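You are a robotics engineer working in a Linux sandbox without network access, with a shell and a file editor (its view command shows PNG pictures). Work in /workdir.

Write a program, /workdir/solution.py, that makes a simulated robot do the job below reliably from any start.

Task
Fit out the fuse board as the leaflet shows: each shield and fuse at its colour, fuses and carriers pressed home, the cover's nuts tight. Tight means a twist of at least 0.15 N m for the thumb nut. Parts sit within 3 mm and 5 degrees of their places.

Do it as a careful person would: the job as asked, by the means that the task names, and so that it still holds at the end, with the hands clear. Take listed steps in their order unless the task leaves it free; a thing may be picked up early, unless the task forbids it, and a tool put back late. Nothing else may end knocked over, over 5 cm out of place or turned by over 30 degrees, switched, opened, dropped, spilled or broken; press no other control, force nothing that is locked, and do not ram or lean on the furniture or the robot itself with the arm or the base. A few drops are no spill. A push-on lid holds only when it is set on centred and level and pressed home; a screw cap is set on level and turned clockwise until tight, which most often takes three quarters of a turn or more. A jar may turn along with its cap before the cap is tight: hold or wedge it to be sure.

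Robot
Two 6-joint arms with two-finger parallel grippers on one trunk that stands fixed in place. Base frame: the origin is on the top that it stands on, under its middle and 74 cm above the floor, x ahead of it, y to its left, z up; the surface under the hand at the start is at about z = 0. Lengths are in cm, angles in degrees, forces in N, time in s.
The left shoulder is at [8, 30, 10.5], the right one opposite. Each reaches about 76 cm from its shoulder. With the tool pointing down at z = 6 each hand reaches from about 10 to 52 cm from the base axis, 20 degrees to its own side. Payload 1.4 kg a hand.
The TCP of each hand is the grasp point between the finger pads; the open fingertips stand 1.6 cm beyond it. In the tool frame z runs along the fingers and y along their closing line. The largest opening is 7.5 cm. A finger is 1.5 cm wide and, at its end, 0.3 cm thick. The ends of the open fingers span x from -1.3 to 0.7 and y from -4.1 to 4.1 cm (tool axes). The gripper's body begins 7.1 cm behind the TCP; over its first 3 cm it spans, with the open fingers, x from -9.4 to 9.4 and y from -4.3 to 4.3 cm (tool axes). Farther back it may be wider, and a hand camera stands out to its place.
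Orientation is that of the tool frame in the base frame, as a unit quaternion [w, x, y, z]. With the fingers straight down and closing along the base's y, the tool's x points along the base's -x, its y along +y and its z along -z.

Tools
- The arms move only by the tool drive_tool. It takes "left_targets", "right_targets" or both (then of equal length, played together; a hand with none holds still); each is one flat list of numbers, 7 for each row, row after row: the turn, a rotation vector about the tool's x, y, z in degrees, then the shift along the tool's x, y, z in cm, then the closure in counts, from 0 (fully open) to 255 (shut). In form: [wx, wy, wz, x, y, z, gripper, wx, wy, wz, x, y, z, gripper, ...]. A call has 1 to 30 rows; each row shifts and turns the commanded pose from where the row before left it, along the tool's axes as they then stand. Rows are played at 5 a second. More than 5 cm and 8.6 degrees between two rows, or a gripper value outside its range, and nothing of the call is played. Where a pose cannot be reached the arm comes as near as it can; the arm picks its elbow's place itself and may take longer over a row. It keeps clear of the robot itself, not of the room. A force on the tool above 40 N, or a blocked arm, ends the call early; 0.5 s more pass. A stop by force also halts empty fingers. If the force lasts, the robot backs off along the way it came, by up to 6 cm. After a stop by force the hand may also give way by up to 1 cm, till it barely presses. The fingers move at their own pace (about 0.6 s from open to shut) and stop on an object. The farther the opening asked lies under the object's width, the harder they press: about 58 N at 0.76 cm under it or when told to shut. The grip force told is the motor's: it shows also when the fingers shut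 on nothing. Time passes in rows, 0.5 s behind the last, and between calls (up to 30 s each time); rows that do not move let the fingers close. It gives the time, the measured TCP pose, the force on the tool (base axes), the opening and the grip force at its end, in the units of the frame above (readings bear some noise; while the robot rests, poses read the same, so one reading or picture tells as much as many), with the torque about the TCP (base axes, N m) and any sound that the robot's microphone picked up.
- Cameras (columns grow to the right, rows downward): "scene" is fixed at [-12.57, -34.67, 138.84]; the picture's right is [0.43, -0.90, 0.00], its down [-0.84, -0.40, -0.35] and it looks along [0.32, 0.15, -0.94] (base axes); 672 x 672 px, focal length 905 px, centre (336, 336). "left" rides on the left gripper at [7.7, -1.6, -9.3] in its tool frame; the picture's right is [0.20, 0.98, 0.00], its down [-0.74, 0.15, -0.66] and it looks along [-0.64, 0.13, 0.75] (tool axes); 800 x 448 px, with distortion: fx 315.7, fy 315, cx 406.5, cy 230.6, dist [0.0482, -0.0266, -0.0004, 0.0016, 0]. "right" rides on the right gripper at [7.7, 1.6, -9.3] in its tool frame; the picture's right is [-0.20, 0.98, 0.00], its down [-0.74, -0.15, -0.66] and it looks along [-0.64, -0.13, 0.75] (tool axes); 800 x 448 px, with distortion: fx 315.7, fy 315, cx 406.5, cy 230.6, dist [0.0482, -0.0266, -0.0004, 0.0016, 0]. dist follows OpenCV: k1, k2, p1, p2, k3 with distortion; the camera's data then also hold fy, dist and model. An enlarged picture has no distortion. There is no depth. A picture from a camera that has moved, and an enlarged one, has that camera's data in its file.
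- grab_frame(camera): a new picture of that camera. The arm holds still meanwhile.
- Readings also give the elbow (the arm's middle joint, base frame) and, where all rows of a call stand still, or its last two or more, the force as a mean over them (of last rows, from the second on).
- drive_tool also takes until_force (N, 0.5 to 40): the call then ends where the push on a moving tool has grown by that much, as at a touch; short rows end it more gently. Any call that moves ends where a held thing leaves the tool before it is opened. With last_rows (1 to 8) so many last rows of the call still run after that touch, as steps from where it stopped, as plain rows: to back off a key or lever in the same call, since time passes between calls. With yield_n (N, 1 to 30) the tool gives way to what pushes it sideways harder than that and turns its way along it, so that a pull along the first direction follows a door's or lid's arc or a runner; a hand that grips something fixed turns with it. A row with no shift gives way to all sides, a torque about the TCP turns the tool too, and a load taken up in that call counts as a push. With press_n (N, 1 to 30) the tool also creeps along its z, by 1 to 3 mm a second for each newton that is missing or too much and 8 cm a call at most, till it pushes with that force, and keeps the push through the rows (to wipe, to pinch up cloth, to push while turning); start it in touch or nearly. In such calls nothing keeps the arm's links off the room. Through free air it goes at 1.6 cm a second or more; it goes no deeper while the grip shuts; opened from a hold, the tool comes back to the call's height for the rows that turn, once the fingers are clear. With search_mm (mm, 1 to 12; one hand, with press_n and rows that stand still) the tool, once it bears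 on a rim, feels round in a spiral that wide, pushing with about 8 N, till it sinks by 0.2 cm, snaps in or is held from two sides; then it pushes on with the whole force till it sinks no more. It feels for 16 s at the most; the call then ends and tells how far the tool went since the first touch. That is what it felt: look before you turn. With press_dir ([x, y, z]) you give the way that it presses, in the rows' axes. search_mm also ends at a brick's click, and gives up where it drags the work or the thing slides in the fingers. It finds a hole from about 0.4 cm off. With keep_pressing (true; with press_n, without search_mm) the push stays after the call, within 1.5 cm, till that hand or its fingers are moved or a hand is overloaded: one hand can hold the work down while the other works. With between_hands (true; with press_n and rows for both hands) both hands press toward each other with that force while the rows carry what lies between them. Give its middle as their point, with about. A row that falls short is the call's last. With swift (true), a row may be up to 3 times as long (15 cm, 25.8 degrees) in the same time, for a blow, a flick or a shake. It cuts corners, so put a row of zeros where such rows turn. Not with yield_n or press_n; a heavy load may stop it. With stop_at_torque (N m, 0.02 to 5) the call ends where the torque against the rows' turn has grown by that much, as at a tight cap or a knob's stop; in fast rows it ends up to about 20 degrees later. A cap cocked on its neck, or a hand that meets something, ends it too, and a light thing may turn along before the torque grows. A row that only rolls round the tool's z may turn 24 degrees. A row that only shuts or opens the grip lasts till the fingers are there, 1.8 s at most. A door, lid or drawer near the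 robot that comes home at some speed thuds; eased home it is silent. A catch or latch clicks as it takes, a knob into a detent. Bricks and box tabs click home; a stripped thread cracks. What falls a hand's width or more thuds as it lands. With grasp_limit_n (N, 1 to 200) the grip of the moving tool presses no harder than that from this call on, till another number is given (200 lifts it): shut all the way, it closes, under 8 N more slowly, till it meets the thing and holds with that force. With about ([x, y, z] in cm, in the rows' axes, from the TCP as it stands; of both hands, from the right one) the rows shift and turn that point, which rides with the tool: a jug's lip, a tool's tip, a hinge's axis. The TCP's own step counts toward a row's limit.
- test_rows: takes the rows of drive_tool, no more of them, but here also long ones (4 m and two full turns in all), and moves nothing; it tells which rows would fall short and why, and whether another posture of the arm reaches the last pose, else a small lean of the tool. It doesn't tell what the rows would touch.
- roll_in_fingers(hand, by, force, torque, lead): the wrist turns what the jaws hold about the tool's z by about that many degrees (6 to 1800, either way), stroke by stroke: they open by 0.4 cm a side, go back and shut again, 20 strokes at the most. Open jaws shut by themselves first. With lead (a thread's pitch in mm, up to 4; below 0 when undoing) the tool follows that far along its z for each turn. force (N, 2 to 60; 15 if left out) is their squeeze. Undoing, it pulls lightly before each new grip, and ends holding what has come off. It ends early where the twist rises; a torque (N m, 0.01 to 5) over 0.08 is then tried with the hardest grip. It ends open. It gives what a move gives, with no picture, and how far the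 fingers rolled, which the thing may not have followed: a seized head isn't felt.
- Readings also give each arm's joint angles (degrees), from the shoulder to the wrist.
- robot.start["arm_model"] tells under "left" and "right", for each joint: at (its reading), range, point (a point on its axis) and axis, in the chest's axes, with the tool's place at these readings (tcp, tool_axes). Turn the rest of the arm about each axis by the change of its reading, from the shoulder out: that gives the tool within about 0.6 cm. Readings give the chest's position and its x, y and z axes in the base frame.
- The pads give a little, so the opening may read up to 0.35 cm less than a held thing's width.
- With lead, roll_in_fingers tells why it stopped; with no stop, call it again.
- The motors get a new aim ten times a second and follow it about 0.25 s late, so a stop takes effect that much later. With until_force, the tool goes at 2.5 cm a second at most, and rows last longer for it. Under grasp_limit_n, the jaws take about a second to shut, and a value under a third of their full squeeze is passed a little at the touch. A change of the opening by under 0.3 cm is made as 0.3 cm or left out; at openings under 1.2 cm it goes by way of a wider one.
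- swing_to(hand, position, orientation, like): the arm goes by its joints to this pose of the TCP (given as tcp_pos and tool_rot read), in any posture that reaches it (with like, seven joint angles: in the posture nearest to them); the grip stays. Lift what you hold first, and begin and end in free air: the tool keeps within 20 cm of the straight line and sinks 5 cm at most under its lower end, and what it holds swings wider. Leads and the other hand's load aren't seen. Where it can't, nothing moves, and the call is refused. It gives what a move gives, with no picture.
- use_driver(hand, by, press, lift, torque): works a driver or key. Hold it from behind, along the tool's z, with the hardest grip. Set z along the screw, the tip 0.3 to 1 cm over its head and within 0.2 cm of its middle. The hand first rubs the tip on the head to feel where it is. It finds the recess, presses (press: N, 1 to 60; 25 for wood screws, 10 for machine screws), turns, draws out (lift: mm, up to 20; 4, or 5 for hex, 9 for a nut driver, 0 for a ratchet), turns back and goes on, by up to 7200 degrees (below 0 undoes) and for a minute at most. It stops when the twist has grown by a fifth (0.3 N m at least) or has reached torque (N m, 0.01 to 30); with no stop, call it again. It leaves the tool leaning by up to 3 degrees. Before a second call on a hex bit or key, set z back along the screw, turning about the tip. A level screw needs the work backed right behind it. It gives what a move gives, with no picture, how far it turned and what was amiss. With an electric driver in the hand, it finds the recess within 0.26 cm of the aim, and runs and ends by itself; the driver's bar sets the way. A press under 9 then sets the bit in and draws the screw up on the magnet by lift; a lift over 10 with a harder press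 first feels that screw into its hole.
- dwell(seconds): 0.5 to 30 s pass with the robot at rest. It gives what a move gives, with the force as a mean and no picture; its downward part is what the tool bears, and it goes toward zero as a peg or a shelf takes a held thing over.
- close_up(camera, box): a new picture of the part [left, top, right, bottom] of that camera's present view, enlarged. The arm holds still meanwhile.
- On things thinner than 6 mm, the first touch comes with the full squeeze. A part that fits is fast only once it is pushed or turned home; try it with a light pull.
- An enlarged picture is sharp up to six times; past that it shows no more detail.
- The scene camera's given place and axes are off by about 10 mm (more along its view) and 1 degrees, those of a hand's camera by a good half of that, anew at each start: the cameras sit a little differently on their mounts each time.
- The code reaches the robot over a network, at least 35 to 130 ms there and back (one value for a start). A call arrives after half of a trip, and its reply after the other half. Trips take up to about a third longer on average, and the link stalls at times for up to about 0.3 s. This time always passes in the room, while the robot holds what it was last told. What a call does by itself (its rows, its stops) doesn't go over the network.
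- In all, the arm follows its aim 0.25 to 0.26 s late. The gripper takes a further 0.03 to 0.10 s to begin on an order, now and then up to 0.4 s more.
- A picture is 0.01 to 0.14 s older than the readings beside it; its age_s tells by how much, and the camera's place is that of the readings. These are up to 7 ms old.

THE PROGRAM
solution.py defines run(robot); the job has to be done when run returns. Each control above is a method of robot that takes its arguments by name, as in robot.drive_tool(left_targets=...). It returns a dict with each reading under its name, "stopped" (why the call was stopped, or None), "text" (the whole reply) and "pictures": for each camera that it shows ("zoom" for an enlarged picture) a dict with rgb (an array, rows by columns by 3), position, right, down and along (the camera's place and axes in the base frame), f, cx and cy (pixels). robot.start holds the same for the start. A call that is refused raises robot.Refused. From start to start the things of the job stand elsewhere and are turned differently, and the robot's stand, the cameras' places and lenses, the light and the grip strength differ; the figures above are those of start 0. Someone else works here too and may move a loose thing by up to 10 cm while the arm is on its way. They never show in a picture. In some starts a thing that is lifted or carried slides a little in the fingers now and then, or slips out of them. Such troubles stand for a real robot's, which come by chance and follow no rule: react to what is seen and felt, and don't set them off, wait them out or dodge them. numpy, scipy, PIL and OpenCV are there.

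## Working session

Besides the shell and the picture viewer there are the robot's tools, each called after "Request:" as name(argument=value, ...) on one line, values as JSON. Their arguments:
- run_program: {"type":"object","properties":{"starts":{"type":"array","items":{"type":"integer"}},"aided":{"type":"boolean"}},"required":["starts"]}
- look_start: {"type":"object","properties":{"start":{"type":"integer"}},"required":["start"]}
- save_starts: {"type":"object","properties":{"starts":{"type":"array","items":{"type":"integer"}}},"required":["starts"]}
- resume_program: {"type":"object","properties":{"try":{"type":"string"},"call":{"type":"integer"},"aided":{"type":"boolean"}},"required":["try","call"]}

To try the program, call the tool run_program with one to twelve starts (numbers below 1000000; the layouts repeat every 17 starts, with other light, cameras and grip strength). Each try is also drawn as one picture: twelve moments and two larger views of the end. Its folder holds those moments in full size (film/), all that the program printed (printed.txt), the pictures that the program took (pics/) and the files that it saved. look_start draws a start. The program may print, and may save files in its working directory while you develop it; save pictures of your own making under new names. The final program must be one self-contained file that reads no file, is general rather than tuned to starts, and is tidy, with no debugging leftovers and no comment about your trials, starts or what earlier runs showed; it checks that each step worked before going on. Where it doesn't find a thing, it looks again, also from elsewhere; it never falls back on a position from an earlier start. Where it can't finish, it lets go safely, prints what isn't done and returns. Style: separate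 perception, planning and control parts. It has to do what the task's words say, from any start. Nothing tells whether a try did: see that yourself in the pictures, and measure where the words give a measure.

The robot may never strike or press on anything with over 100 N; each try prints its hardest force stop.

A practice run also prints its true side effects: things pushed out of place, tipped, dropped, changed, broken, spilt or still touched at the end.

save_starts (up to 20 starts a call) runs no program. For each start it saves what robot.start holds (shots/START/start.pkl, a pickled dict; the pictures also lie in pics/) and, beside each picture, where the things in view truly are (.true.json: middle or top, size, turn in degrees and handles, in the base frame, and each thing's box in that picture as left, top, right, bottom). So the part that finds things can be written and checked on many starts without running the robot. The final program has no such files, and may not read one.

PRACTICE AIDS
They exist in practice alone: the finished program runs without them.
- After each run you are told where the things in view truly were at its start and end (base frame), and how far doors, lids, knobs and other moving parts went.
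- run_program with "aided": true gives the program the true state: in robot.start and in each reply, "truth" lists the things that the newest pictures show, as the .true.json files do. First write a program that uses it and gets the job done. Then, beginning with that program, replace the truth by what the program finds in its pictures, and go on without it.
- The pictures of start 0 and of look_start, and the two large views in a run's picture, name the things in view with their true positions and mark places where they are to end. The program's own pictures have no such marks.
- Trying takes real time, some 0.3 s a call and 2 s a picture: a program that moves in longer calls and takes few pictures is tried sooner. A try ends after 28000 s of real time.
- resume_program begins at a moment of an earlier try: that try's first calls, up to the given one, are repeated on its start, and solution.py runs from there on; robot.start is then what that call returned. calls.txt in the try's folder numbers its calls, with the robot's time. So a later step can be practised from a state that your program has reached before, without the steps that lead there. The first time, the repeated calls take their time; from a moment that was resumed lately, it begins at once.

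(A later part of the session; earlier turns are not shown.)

View /workdir/v/grid0.png

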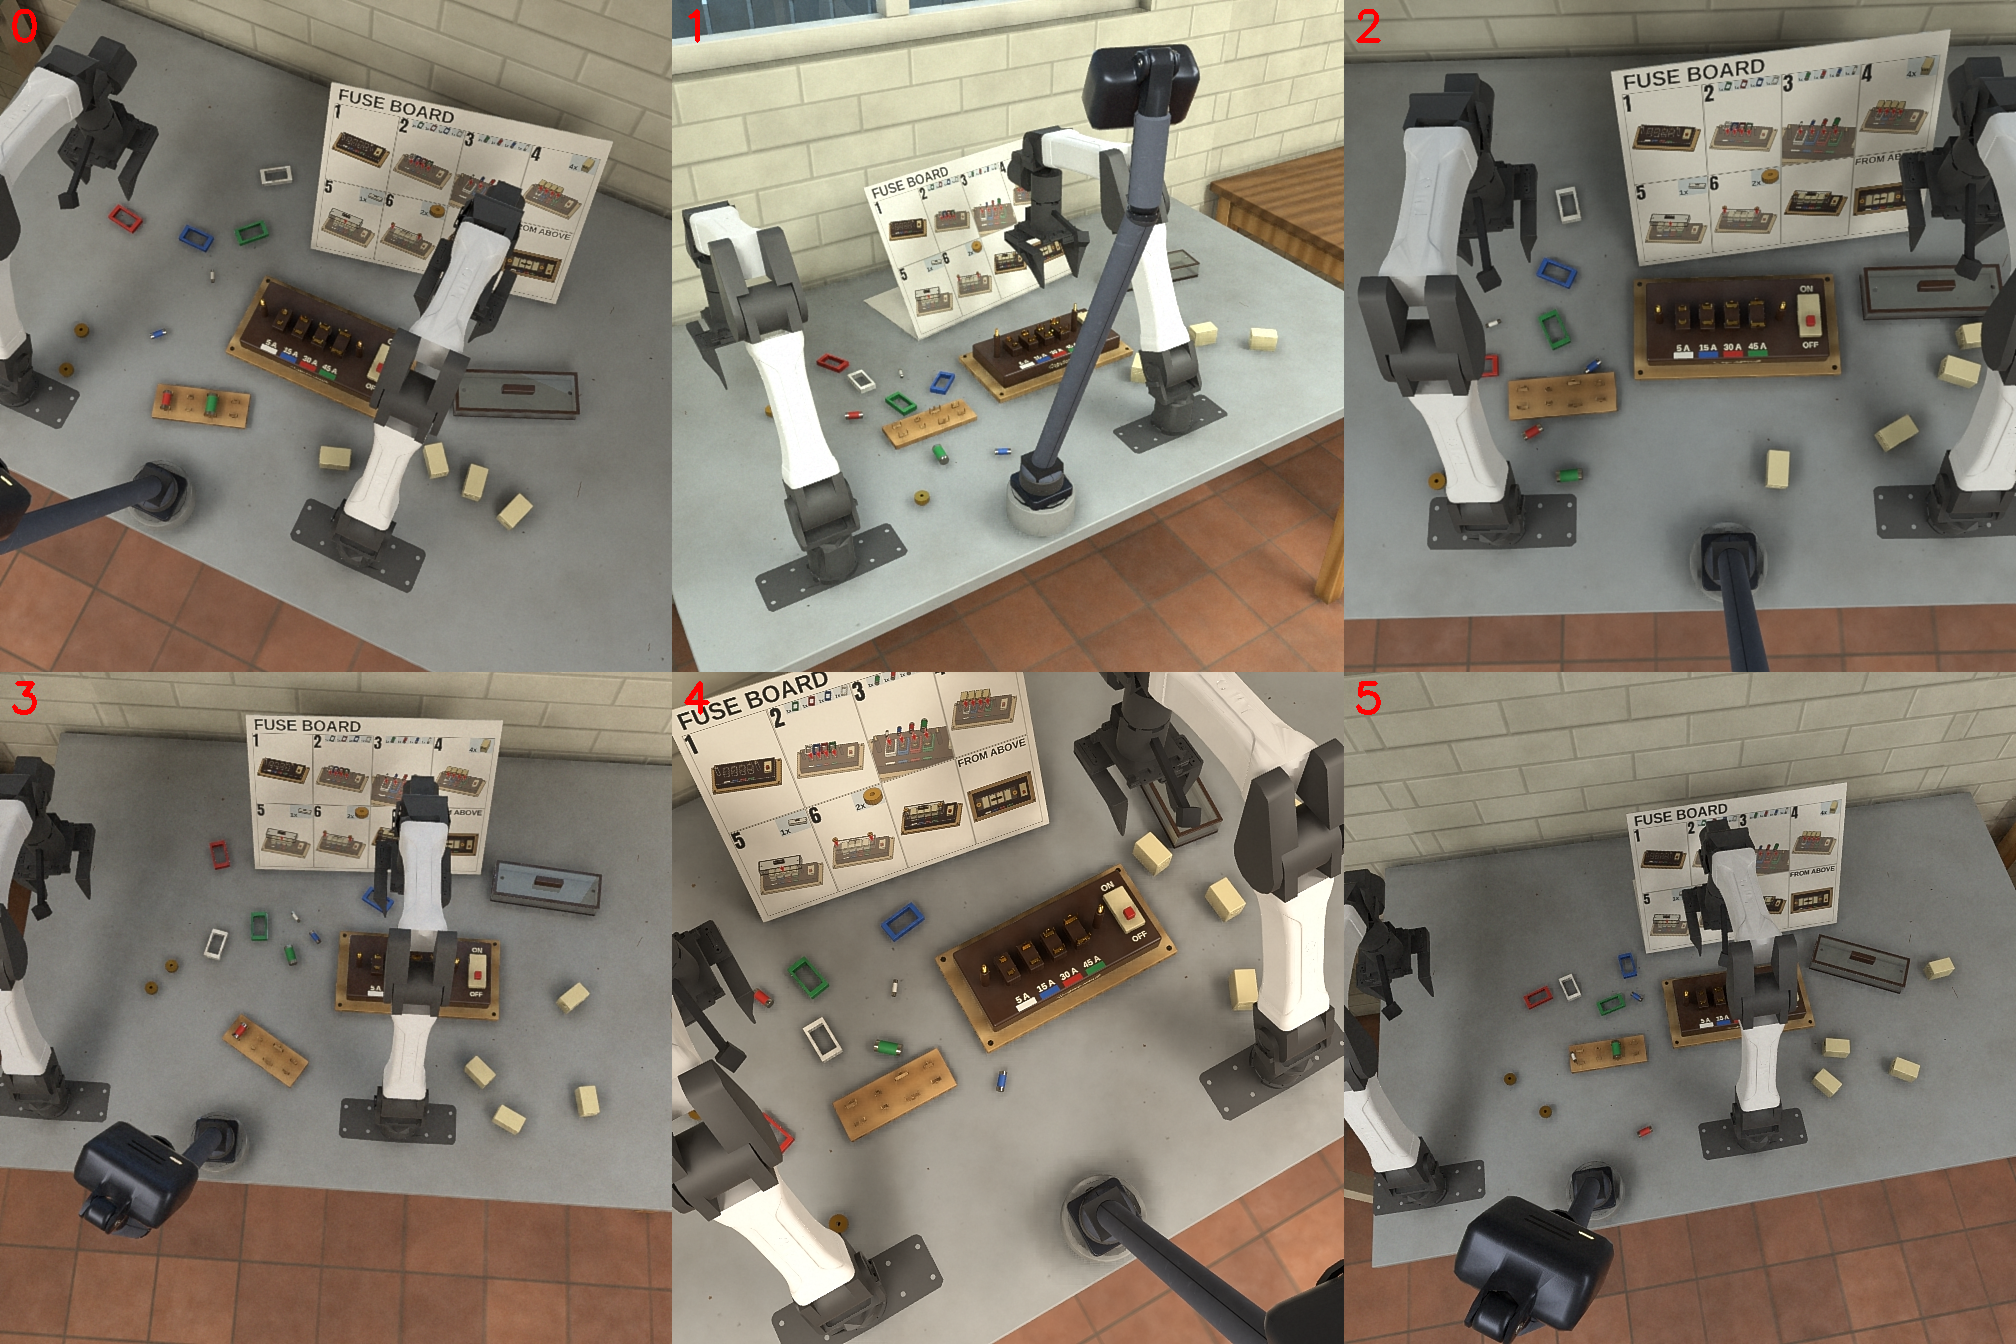

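View /workdir/v/grid1.png

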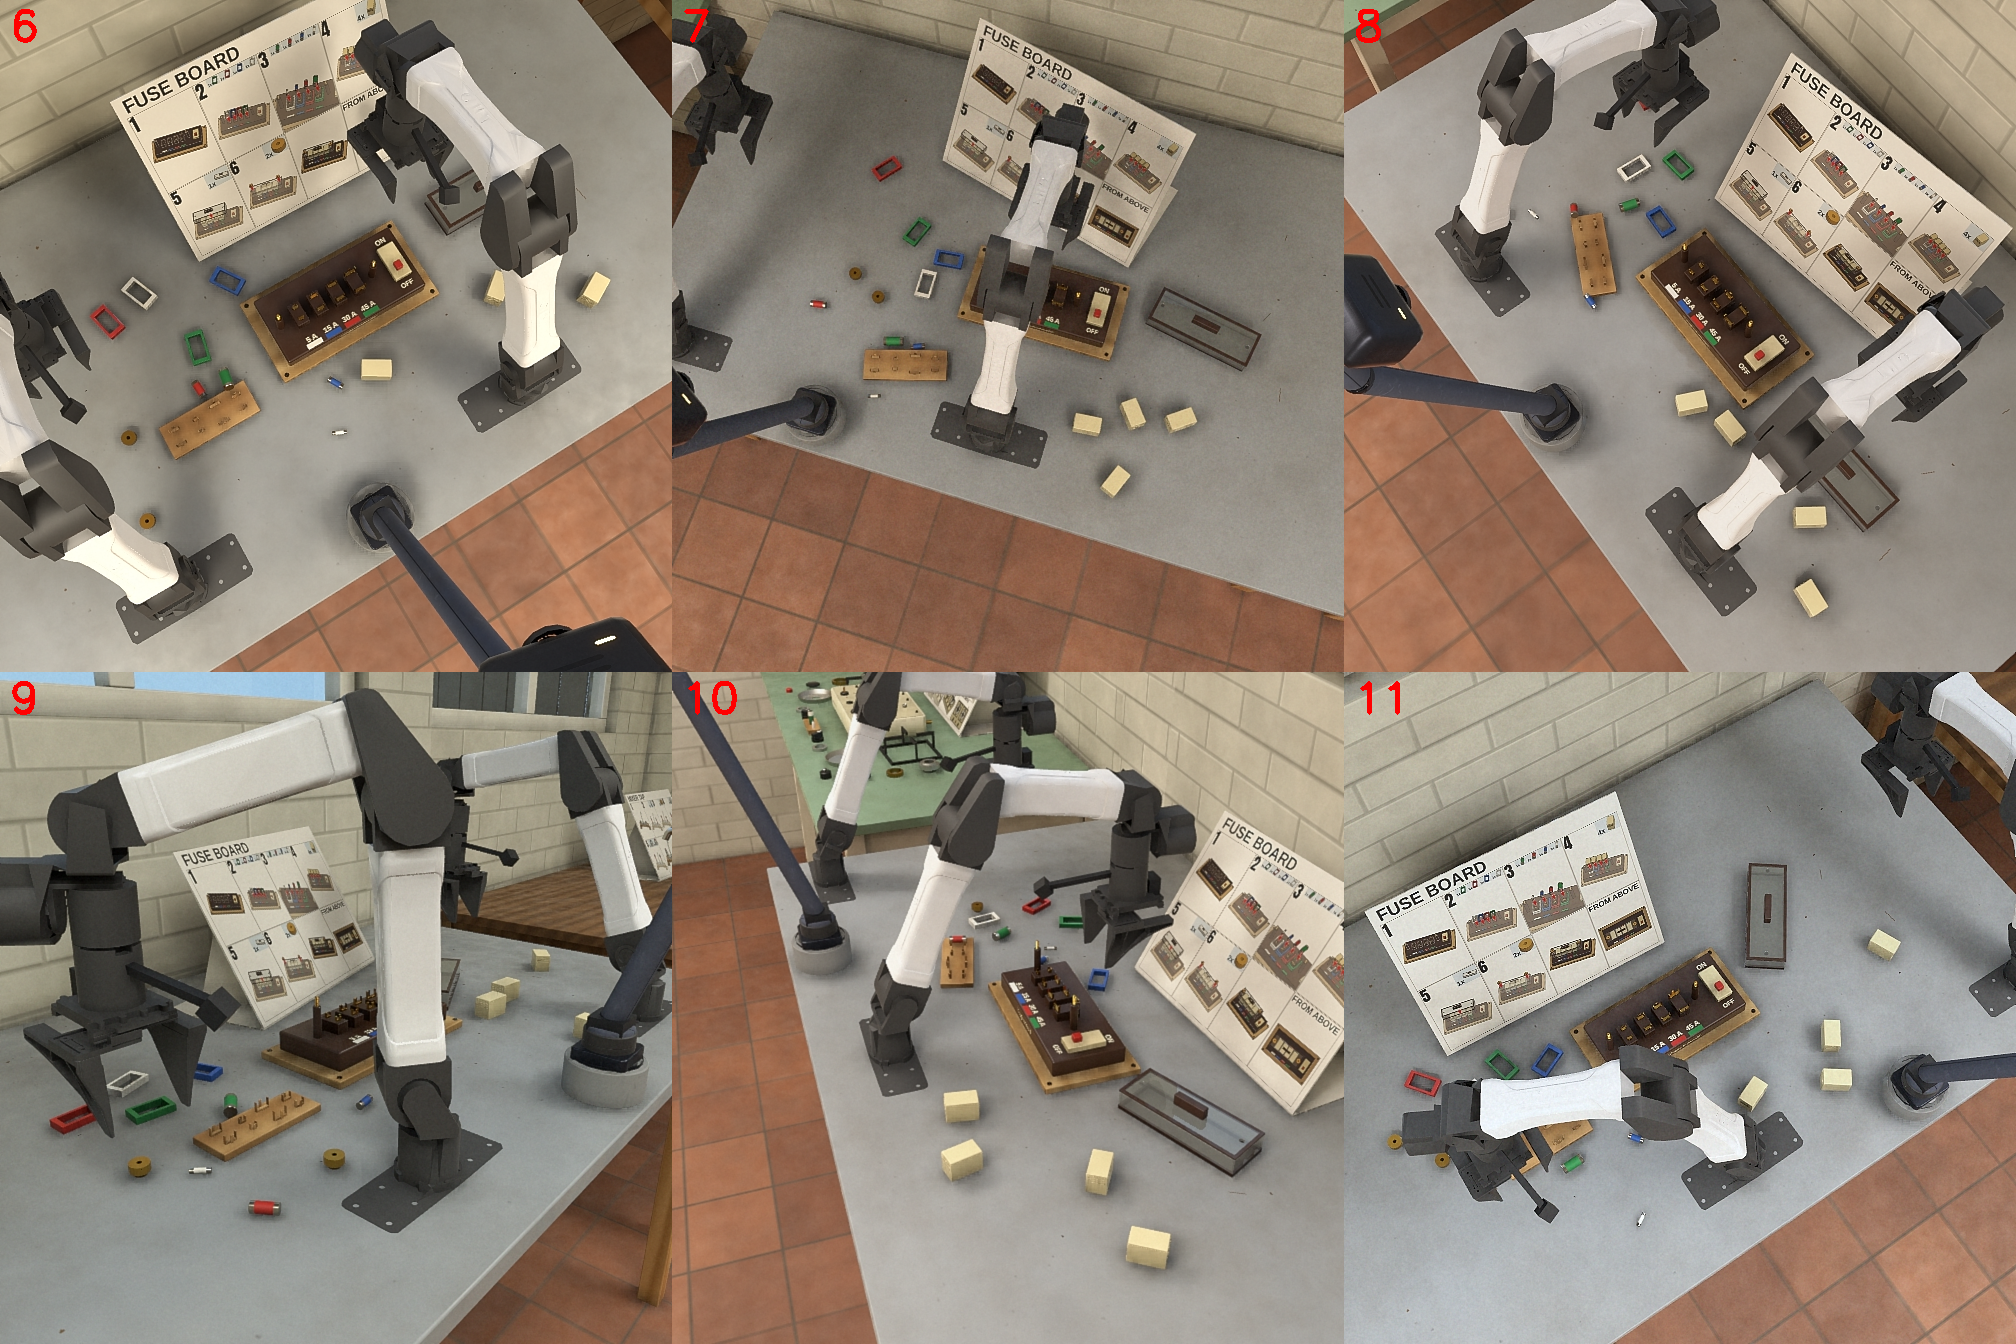

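View /workdir/v/grid2.png

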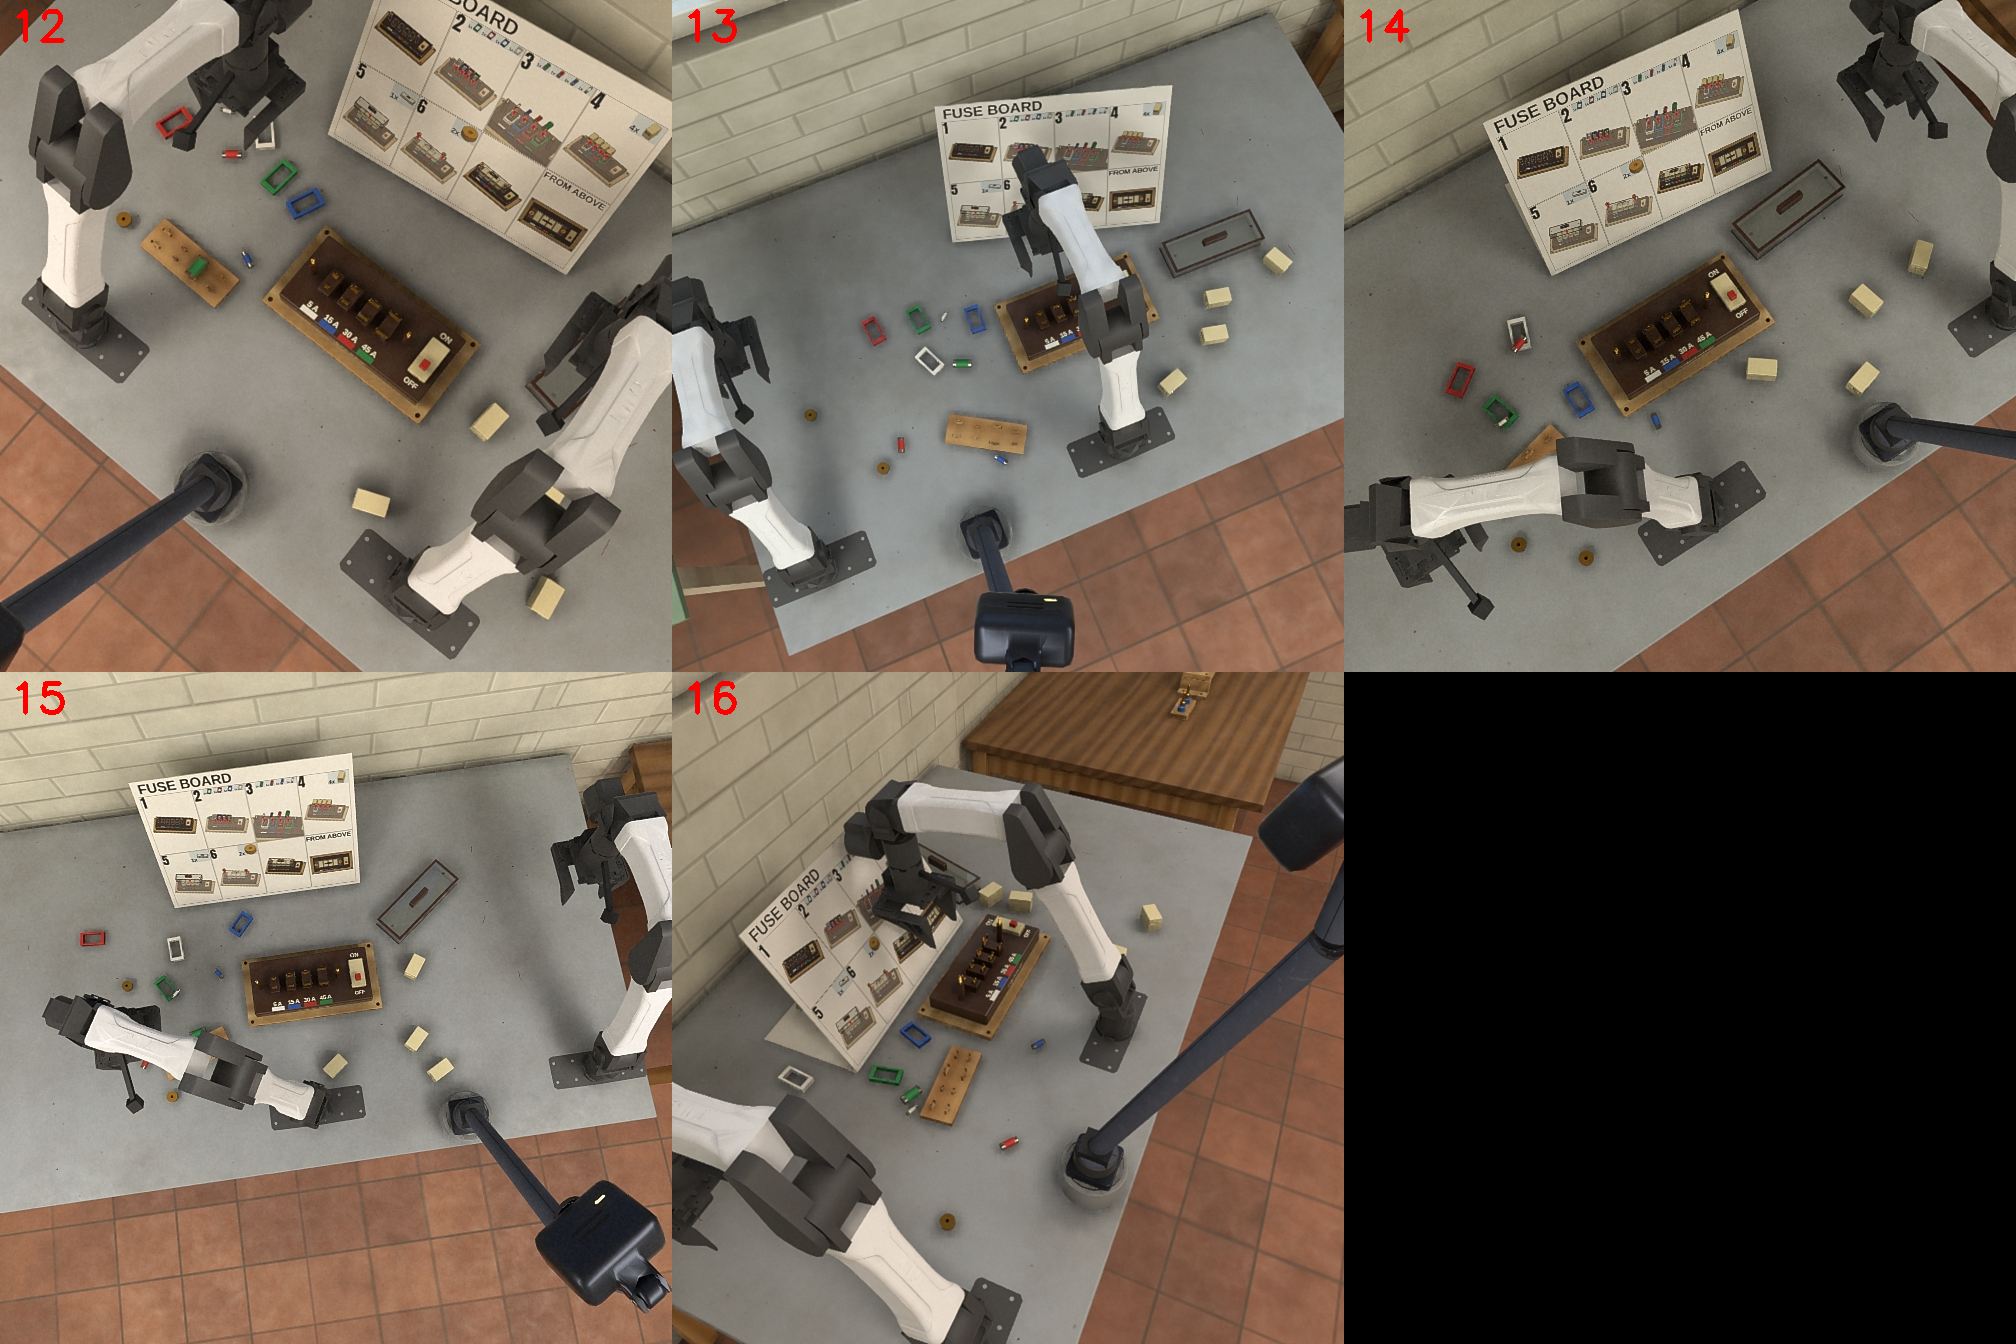

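```bash
cd /workdir; python3 -c "
import json,glob
for s in range(17):
    seen={}
    for c in ['scene','left','right']:
        for t in json.load(open(f'shots/{s}/pics/000_{c}.true.json'))['things']:
            seen[(t['name'],tuple(t['centre']))]=t
    print(s,' | '.join(f\"{k[0].replace('cartridge ','').replace('fuse shield','sh').replace('fuse carrier','car').replace('fuse board ','')} {t['centre'][0]:.0f},{t['centre'][1]:.0f},{t['centre'][2]} {t['yaw']:.0f}\" for k,t in sorted(seen.items())))
"
```

```text
0 blue fuse 23,14,0.5 46 | blue sh 41,16,0.5 178 | leaflet 61,-21,13.3 -80 | car 16,-22,1.6 -162 | car 20,-50,1.6 -111 | car 22,-42,1.6 97 | car 22,-36,1.6 -54 | fuse cover 38,-43,2.6 -67 | green fuse 16,-0,2.1 -72 | green sh 46,8,0.5 -134 | red fuse 14,7,1.9 -72 | red sh 40,29,0.5 -10 | thumb nut 12,24,0.7 -113 | thumb nut 18,25,0.7 136 | white fuse 36,10,0.3 -61 | white sh 58,9,0.5 -147
1 blue fuse 14,-2,0.5 152 | blue sh 35,-2,0.5 43 | leaflet 63,-24,13.3 -80 | car 15,-60,1.6 -39 | car 19,-34,1.6 -138 | car 22,-51,1.6 168 | car 30,-50,1.6 -128 | fuse cover 46,-58,2.6 81 | green fuse 18,7,0.8 84 | green sh 33,7,0.5 -78 | red fuse 34,15,0.6 -24 | red sh 50,12,0.5 -61 | thumb nut 11,14,0.7 119 | thumb nut 42,26,0.7 63 | white fuse 42,3,0.3 -107 | white sh 43,10,0.5 -86
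2 blue fuse 27,18,0.5 36 | blue sh 41,23,0.5 -24 | car 12,-7,1.6 -96 | car 16,-24,1.6 -152 | car 25,-33,1.6 160 | car 30,-36,1.6 7 | fuse cover 36,-30,2.6 -90 | fuse rest 23,22,1.2 -86 | green fuse 12,21,0.8 -175 | green sh 33,24,0.5 -65 | red fuse 18,26,0.6 -151 | red sh 28,34,0.5 4 | thumb nut 12,39,0.7 -26 | thumb nut 29,45,0.7 -65 | white fuse 34,32,0.3 20 | white sh 52,22,0.5 101
3 blue fuse 39,-14,0.5 -50 | blue sh 47,-24,0.5 -31 | leaflet 62,-22,13.3 -88 | car 7,-49,1.6 -27 | car 11,-62,1.6 99 | car 15,-44,1.6 -43 | car 30,-60,1.6 -138 | fuse cover 51,-55,2.6 85 | green fuse 35,-9,0.8 110 | green sh 40,-3,0.5 -84 | red fuse 20,-2,1.9 -122 | red sh 54,6,0.5 -73 | thumb nut 27,15,0.7 -173 | thumb nut 31,12,0.7 -40 | white fuse 42,-10,0.3 -49 | white sh 36,4,0.5 -103
4 blue fuse 21,2,0.5 51 | blue sh 47,3,0.5 11 | car 16,-31,1.6 -117 | car 28,-36,1.6 92 | car 36,-51,1.6 -69 | car 39,-31,1.6 -80 | fuse cover 48,-40,2.6 -6 | fuse rest 26,15,1.2 -90 | green fuse 32,13,0.8 140 | green sh 46,18,0.5 103 | red fuse 46,24,0.6 113 | red sh 29,31,0.5 111 | thumb nut 15,28,0.7 17 | thumb nut 36,38,0.7 -173 | white fuse 39,9,0.3 -123 | white sh 37,20,0.5 -86
5 blue fuse 37,-12,0.5 134 | blue sh 45,-11,0.5 -84 | leaflet 57,-36,13.3 -89 | car 13,-46,1.6 -53 | car 13,-61,1.6 148 | car 20,-50,1.6 -14 | car 33,-75,1.6 -174 | fuse cover 37,-59,2.6 -117 | green fuse 26,-7,2.1 -90 | green sh 36,-7,0.5 15 | red fuse 10,-10,0.6 16 | red sh 40,8,0.5 -161 | thumb nut 16,8,0.7 -128 | thumb nut 24,14,0.7 -111 | white fuse 26,2,1.3 -75 | white sh 42,1,0.5 -74
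6 blue fuse 21,-5,0.5 -61 | blue sh 45,2,0.5 -57 | leaflet 60,-17,13.3 -90 | car 13,-48,1.6 27 | car 19,-11,1.6 149 | car 21,-35,1.6 37 | fuse cover 37,-43,2.6 91 | fuse rest 26,15,1.2 -90 | green fuse 30,10,1.4 -96 | green sh 37,11,0.5 -101 | red fuse 31,14,0.6 95 | red sh 48,22,0.5 -75 | thumb nut 17,30,0.7 -15 | thumb nut 30,27,0.7 83 | white fuse 14,-1,0.3 -25 | white sh 50,15,0.5 -68
7 blue fuse 18,-13,0.5 22 | blue sh 36,-13,0.5 -174 | leaflet 59,-28,13.3 -106 | car 4,-53,1.6 67 | car 12,-46,1.6 5 | car 16,-53,1.6 -53 | car 18,-62,1.6 36 | fuse cover 36,-62,2.6 -102 | green fuse 17,-8,0.8 16 | green sh 39,-5,0.5 -109 | red fuse 20,7,0.6 9 | red sh 50,5,0.5 -128 | thumb nut 24,-3,0.7 148 | thumb nut 28,3,0.7 -81 | white fuse 7,-8,0.3 19 | white sh 30,-10,0.5 -88
8 blue fuse 16,13,1.1 -45 | blue sh 35,18,0.5 -4 | leaflet 57,-4,13.3 -82 | car 14,-46,1.6 -7 | car 19,-11,1.6 -116 | car 21,-18,1.6 180 | car 22,-36,1.6 -126 | fuse cover 30,-33,2.6 -88 | fuse rest 22,20,1.2 -117 | green fuse 32,24,0.8 -107 | green sh 44,25,0.5 -176 | red fuse 24,28,1.2 -30 | red sh 49,38,0.5 80 | thumb nut 34,51,0.7 85 | white fuse 18,32,0.3 -171 | white sh 37,29,0.5 -93
9 blue fuse 20,23,0.5 -171 | blue sh 42,31,0.5 -71 | car 8,-16,1.6 83 | car 24,-14,1.6 -6 | car 26,-23,1.6 174 | car 30,-43,1.6 36 | fuse cover 38,-18,2.6 117 | fuse rest 26,35,1.2 -90 | green fuse 31,35,0.8 -130 | green sh 38,42,0.5 -6 | red fuse 14,46,0.6 -56 | red sh 43,48,0.5 -178 | thumb nut 14,35,0.7 -70 | thumb nut 28,50,0.7 -150 | white fuse 24,45,0.3 135 | white sh 47,40,0.5 18
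10 blue fuse 36,-13,0.5 -71 | blue sh 43,-22,0.5 -31 | leaflet 63,-40,13.3 -83 | car 10,-57,1.6 103 | car 12,-47,1.6 81 | car 26,-65,1.6 -33 | car 27,-78,1.6 -124 | fuse cover 41,-60,2.6 -63 | fuse rest 22,-9,1.2 -106 | green fuse 32,-3,0.8 -64 | green sh 46,-3,0.5 69 | red fuse 24,-4,1.9 -106 | red sh 42,6,0.5 -60 | thumb nut 31,8,0.7 -121 | white fuse 39,-10,0.3 71 | white sh 31,3,0.5 -81
11 blue fuse 18,42,0.5 127 | blue sh 38,48,0.5 -155 | car 8,10,1.6 -35 | car 14,23,1.6 -158 | car 15,6,1.6 -125 | car 24,-12,1.6 -67 | fuse cover 40,2,2.6 144 | fuse rest 26,55,1.2 -90 | green fuse 20,53,0.8 -179 | green sh 41,54,0.5 -75 | red fuse 32,62,0.6 -172 | red sh 45,67,0.5 128 | thumb nut 32,70,0.7 -39 | thumb nut 39,75,0.7 -141 | white fuse 7,49,0.3 -149 | white sh 38,60,0.5 -81
12 blue fuse 29,18,0.5 -24 | blue sh 41,17,0.5 -113 | leaflet 64,1,13.3 -84 | car 12,-18,1.6 -158 | car 17,-44,1.6 -84 | car 30,-37,1.6 -87 | car 32,-24,1.6 -95 | fuse cover 48,-31,2.6 -10 | fuse rest 23,24,1.2 -91 | green fuse 23,22,2.1 -91 | green sh 42,23,0.5 -95 | red fuse 40,30,0.6 38 | red sh 38,41,0.5 -106 | thumb nut 22,36,0.7 68 | white fuse 45,36,0.3 -157 | white sh 46,29,0.5 134
13 blue fuse 12,-8,0.5 126 | blue sh 39,-14,0.5 -92 | leaflet 59,-38,13.3 -107 | car 12,-43,1.6 -162 | car 18,-55,1.6 -13 | car 24,-59,1.6 -12 | car 26,-73,1.6 113 | fuse cover 35,-63,2.6 -91 | green fuse 31,-8,0.8 -23 | green sh 43,-3,0.5 97 | red fuse 21,8,0.6 73 | red sh 44,6,0.5 -83 | thumb nut 18,13,0.7 28 | thumb nut 33,22,0.7 140 | white fuse 42,-8,0.3 40 | white sh 34,-2,0.5 114
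14 blue fuse 22,28,0.5 79 | blue sh 32,37,0.5 -91 | car 9,-3,1.6 -165 | car 20,10,1.6 -38 | car 20,-11,1.6 -78 | car 21,-23,1.6 39 | fuse cover 40,-10,2.6 96 | fuse rest 26,49,1.2 -76 | green fuse 23,48,1.5 -65 | green sh 37,48,0.5 -74 | red fuse 44,40,1.6 22 | red sh 45,51,0.5 -143 | thumb nut 10,48,0.7 105 | thumb nut 17,56,0.7 -157 | white fuse 35,49,1.3 3 | white sh 46,39,0.5 -109
15 blue fuse 38,47,0.5 126 | blue sh 48,41,0.5 -132 | car 10,3,1.6 28 | car 14,25,1.6 38 | car 17,7,1.6 -135 | car 33,5,1.6 -126 | fuse cover 47,2,2.6 128 | fuse rest 21,54,1.2 -71 | green fuse 25,53,0.8 -166 | green sh 36,59,0.5 -58 | red fuse 21,65,0.6 -124 | red sh 50,74,0.5 -4 | thumb nut 13,60,0.7 -70 | thumb nut 38,67,0.7 -38 | white fuse 35,57,1.3 -137 | white sh 45,56,0.5 -86
16 blue fuse 17,-20,0.5 -32 | blue sh 38,-14,0.5 -110 | leaflet 53,-23,13.3 -89 | car 8,-60,1.6 -144 | car 12,-46,1.6 88 | car 35,-54,1.6 104 | car 41,-53,1.6 -18 | fuse cover 55,-55,2.6 -18 | green fuse 32,-2,0.8 -22 | green sh 38,-4,0.5 -77 | red fuse 14,-0,0.6 -37 | red sh 36,13,0.5 -10 | thumb nut 17,15,0.7 16 | thumb nut 39,20,0.7 167 | white fuse 31,0,0.3 161 | white sh 52,3,0.5 85
```

```bash
cd /workdir; cat > solution.py <<'EOF'
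def run(robot):
    print([m for m in dir(robot) if not m.startswith('_')])
    for box in ([0,20,130,150],[90,0,220,130],[180,0,310,130],[260,0,390,130],[40,130,170,260],[120,100,250,230],[200,80,330,210],[270,50,400,180],
                [290,240,402,352],[360,200,472,312],[255,180,515,400],[160,360,290,490],[100,220,260,400],[450,150,580,280]):
        r=robot.close_up(camera='scene',box=box)
        z=r['pictures']['zoom']
        print(r['text'],{k:(v if k!='rgb' else v.shape) for k,v in z.items()})
    print(r.keys())
    print(r.get('truth'))
EOF
```

```text
(no output)
```

Request:
run_program(starts=[4], aided=true)

```text
start 4: the program ran to its end; ended at 1 s after 14 calls; force stops 0; side effects: none; picture: runs/002_start4/film.png
truly, at the start (base frame, cm): white fuse shield middle [37.0, 20.0, 0.5], turned -86.0 degrees; blue fuse shield middle [46.9, 3.4, 0.5], turned 11.0 degrees; red fuse shield middle [28.9, 30.9, 0.5], turned 111.0 degrees; green fuse shield middle [45.8, 18.0, 0.5], turned 103.0 degrees; fuse cover middle [47.8, -39.5, 2.6], turned -6.0 degrees; white cartridge fuse middle [39.0, 8.6, 0.3], turned -123.0 degrees; blue cartridge fuse middle [20.9, 2.3, 0.5], turned 51.0 degrees; red cartridge fuse middle [46.0, 24.5, 0.6], turned 113.0 degrees; green cartridge fuse middle [31.8, 13.0, 0.8], turned 140.0 degrees; fuse carrier middle [38.8, -31.3, 1.6], turned -80.0 degrees; fuse carrier middle [16.1, -31.2, 1.6], turned -117.0 degrees; fuse carrier middle [28.1, -36.3, 1.6], turned 92.0 degrees; fuse carrier middle [36.2, -51.1, 1.6], turned -69.0 degrees; thumb nut middle [36.0, 37.7, 0.7], turned -173.0 degrees; thumb nut middle [14.9, 28.1, 0.7], turned 17.0 degrees; fuse rest middle [26.0, 15.0, 1.2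], turned -90.0 degrees
truly, at the end (base frame, cm): white fuse shield middle [37.0, 20.0, 0.5], turned -86.0 degrees; blue fuse shield middle [46.9, 3.4, 0.5], turned 11.0 degrees; red fuse shield middle [28.9, 30.9, 0.5], turned 111.0 degrees; green fuse shield middle [45.8, 18.0, 0.5], turned 103.0 degrees; fuse cover middle [47.8, -39.5, 2.6], turned -6.0 degrees; white cartridge fuse middle [39.0, 8.6, 0.3], turned -123.0 degrees; blue cartridge fuse middle [20.9, 2.3, 0.5], turned 51.0 degrees; red cartridge fuse middle [46.0, 24.5, 0.6], turned 113.0 degrees; green cartridge fuse middle [31.8, 13.0, 0.8], turned 140.0 degrees; fuse carrier middle [38.8, -31.3, 1.6], turned -80.0 degrees; fuse carrier middle [16.1, -31.2, 1.6], turned -117.0 degrees; fuse carrier middle [28.1, -36.3, 1.6], turned 92.0 degrees; fuse carrier middle [36.2, -51.1, 1.6], turned -69.0 degrees; thumb nut middle [36.0, 37.7, 0.7], turned -173.0 degrees; thumb nut middle [14.9, 28.1, 0.7], turned 17.0 degrees; fuse rest middle [26.0, 15.0, 1.2], turned -90.0 degrees
ts own {'position': array([ -1.07,  13.86, 107.41]), 'right': array([-0.4965, -0.868 ,  0.    ]), 'down': array([-0.8244,  0.4715, -0.3131]), 'along': array([ 0.2718, -0.1555, -0.9497]), 'f': 4358.0, 'cx': -589.3, 'cy': 961.5, 'age_s': 0.134, 'rgb': (672, 672, 3)}
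dict_keys(['stopped', 'text', '5.17 times; it has an f, cx and cy of its own', 'truth', 'pictures'])
[{'name': 'white fuse shield', 'centre': [37.0, 20.0, 0.5], 'size': [2.9, 5.3, 1.0], 'yaw': -86.0, 'tilt': 0, 'foot_top_z': [0.0, 1.0]}, {'name': 'blue fuse shield', 'centre': [46.9, 3.4, 0.5], 'size': [2.9, 5.3, 1.0], 'yaw': 11.0, 'tilt': 0, 'foot_top_z': [0.0, 1.0]}, {'name': 'red fuse shield', 'centre': [28.9, 30.9, 0.5], 'size': [2.9, 5.3, 1.0], 'yaw': 111.0, 'tilt': 0, 'foot_top_z': [0.0, 1.0]}, {'name': 'green fuse shield', 'centre': [45.8, 18.0, 0.5], 'size': [2.9, 5.3, 1.0], 'yaw': 103.0, 'tilt': 0, 'foot_top_z': [0.0, 1.0]}, {'name': 'fuse cover', 'centre': [47.8, -39.5, 2.6], 'size': [19.2, 6.8, 5.2], 'yaw': -6.0, 'tilt': 0, 'foot_top_z': [0.0, 5.2]}, {'name': 'white cartridge fuse', 'centre': [39.0, 8.6, 0.3], 'size': [0.6, 2.3, 0.6], 'yaw': -123.0, 'tilt': 0, 'foot_top_z': [0.0, 0.6]}, {'name': 'blue cartridge fuse', 'centre': [20.9, 2.3, 0.5], 'size': [1.0, 2.6, 1.0], 'yaw': 51.0, 'tilt': 0, 'foot_top_z': [0.0, 1.0]}, {'name': 'red cartridge fuse', 'centre': [46.0, 24.5, 0.6], 'size': [1.3, 2.9, 1.2], 'yaw': 113.0, 'tilt': 0, 'foot_top_z': [0.0, 1.3]}, {'name': 'green cartridge fuse', 'centre': [31.8, 13.0, 0.8], 'size': [1.7, 3.5, 1.6], 'yaw': 140.0, 'tilt': 0, 'foot_top_z': [0.0, 1.6]}, {'name': 'fuse carrier', 'centre': [38.8, -31.3, 1.6], 'size': [2.7, 4.6, 3.2], 'yaw': -80.0, 'tilt': 0, 'foot_top_z': [0.0, 3.3]}, {'name': 'fuse carrier', 'centre': [16.1, -31.2, 1.6], 'size': [2.7, 4.6, 3.2], 'yaw': -117.0, 'tilt': 0, 'foot_top_z': [0.0, 3.3]}, {'name': 'fuse carrier', 'centre': [28.1, -36.3, 1.6], 'size': [2.7, 4.6, 3.2], 'yaw': 92.0, 'tilt': 0, 'foot_top_z': [0.0, 3.3]}, {'name': 'fuse carrier', 'centre': [36.2, -51.1, 1.6], 'size': [2.7, 4.6, 3.2], 'yaw':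 -69.0, 'tilt': 0, 'foot_top_z': [0.0, 3.3]}, {'name': 'thumb nut', 'centre': [36.0, 37.7, 0.7], 'size': [2.1, 2.1, 1.4], 'yaw': -173.0, 'tilt': 0, 'foot_top_z': [0.0, 1.4]}, {'name': 'thumb nut', 'centre': [14.9, 28.1, 0.7], 'size': [2.1, 2.1, 1.4], 'yaw': 17.0, 'tilt': 0, 'foot_top_z': [0.0, 1.4]}, {'name': 'fuse rest', 'centre': [26.0, 15.0, 1.2], 'size': [15.0, 5.6, 2.3], 'yaw': -90.0, 'tilt': 0, 'foot_top_z': [0.0, 2.3]}]
```

```bash
cd /workdir; ls runs/002_start4 runs/002_start4/*/; cat runs/002_start4/calls.txt; head -c 1500 runs/002_start4/printed.txt; cat > mont.py <<'EOF'
import cv2, numpy as np, sys
def mont(files,out,cols=4,w=None):
    ims=[cv2.imread(f) if isinstance(f,str) else f for f in files]
    if w: ims=[cv2.resize(i,(w,int(i.shape[0]*w/i.shape[1])),interpolation=cv2.INTER_AREA) for i in ims]
    H=max(i.shape[0] for i in ims); W=max(i.shape[1] for i in ims)
    rows=(len(ims)+cols-1)//cols
    g=np.zeros((rows*H,cols*W,3),np.uint8)
    for k,i in enumerate(ims):
        g[k//cols*H:k//cols*H+i.shape[0],k%cols*W:k%cols*W+i.shape[1]]=i
    cv2.imwrite(out,g)
if __name__=='__main__':
    mont(sys.argv[4:],sys.argv[1],int(sys.argv[2]),int(sys.argv[3]))
EOF
f=($(ls runs/002_start4/pics/*zoom*.png)); python3 mont.py v/a.png 4 500 ${f[@]:0:8};  python3 mont.py v/b.png 3 672 ${f[@]:8:6}
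```

```text
runs/002_start4:
calls.txt
film
film.png
pics
printed.txt
solution.py

runs/002_start4/film/:
00_0s.png
01_0s.png
02_0s.png
03_0s.png
04_0s.png
05_0s.png
06_1s.png
07_1s.png
08_1s.png
09_1s.png
10_1s.png
11_1s.png

runs/002_start4/pics/:
000_left.json
000_left.png
000_right.json
000_right.png
000_scene.json
000_scene.png
001_zoom.json
001_zoom.png
002_zoom.json
002_zoom.png
003_zoom.json
003_zoom.png
004_zoom.json
004_zoom.png
005_zoom.json
005_zoom.png
006_zoom.json
006_zoom.png
007_zoom.json
007_zoom.png
008_zoom.json
008_zoom.png
009_zoom.json
009_zoom.png
010_zoom.json
010_zoom.png
011_zoom.json
011_zoom.png
012_zoom.json
012_zoom.png
013_zoom.json
013_zoom.png
014_zoom.json
014_zoom.png
1 0.1 s close_up
2 0.1 s close_up
3 0.2 s close_up
4 0.3 s close_up
5 0.3 s close_up
6 0.4 s close_up
7 0.5 s close_up
8 0.5 s close_up
9 0.6 s close_up
10 0.6 s close_up
11 0.7 s close_up
12 0.8 s close_up
13 0.8 s close_up
14 0.9 s close_up
['Refused', 'start']
5.17 times; it has an f, cx and cy of its own {'position': array([ -1.07,  13.86, 107.41]), 'right': array([-0.4965, -0.868 ,  0.    ]), 'down': array([-0.8244,  0.4715, -0.3131]), 'along': array([ 0.2718, -0.1555, -0.9497]), 'f': 4358.0, 'cx': 1736.9, 'cy': 1633.5, 'age_s': 0.135, 'rgb': (672, 672, 3)}
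5.17 times; it has an f, cx and cy of its own {'position': array([ -1.07,  13.86, 107.41]), 'right': array([-0.4965, -0.868 ,  0.    ]), 'down': array([-0.8244,  0.4715, -0.3131]), 'along': array([ 0.2718, -0.1555, -0.9497]), 'f': 4358.0, 'cx': 1271.6, 'cy': 1736.9, 'age_s': 0.128, 'rgb': (672, 672, 3)}
5.17 times; it has an f, cx and cy of its own {'position': array([ -1.07,  13.86, 107.41]), 'right': array([-0.4965, -0.868 ,  0.    ]), 'down': array([-0.8244,  0.4715, -0.3131]), 'along': array([ 0.2718, -0.1555, -0.9497]), 'f': 4358.0, 'cx': 806.4, 'cy': 1736.9, 'age_s': 0.132, 'rgb': (672, 672, 3)}
5.17 times; it has an f, cx and cy of its own {'position': array([ -1.07,  13.86, 107.41]), 'right': array([-0.4965, -0.868 ,  0.    ]), 'down': array([-0.8244,  0.4715, -0.3131]), 'along': array([ 0.2718, -0.1555, -0.9497]), 'f': 4358.0, 'cx': 392.9, 'cy': 1736.9, 'age_s': 0.125, 'rgb': (672, 672, 3)}
5.17 times; it has an f, cx and cy of its own {'position': array([ -1.07,  13.86, 107.41]), 'right': array([-0.4965, -0.868 ,  0.    ]), 'down': array([-0.8244,  0.4715, -0.3131]), 'along': array([ 0.2718, -0.1555, -0.9497]), 'f': 4358.0, 'cx': 1530.1, 'cy': 10
```

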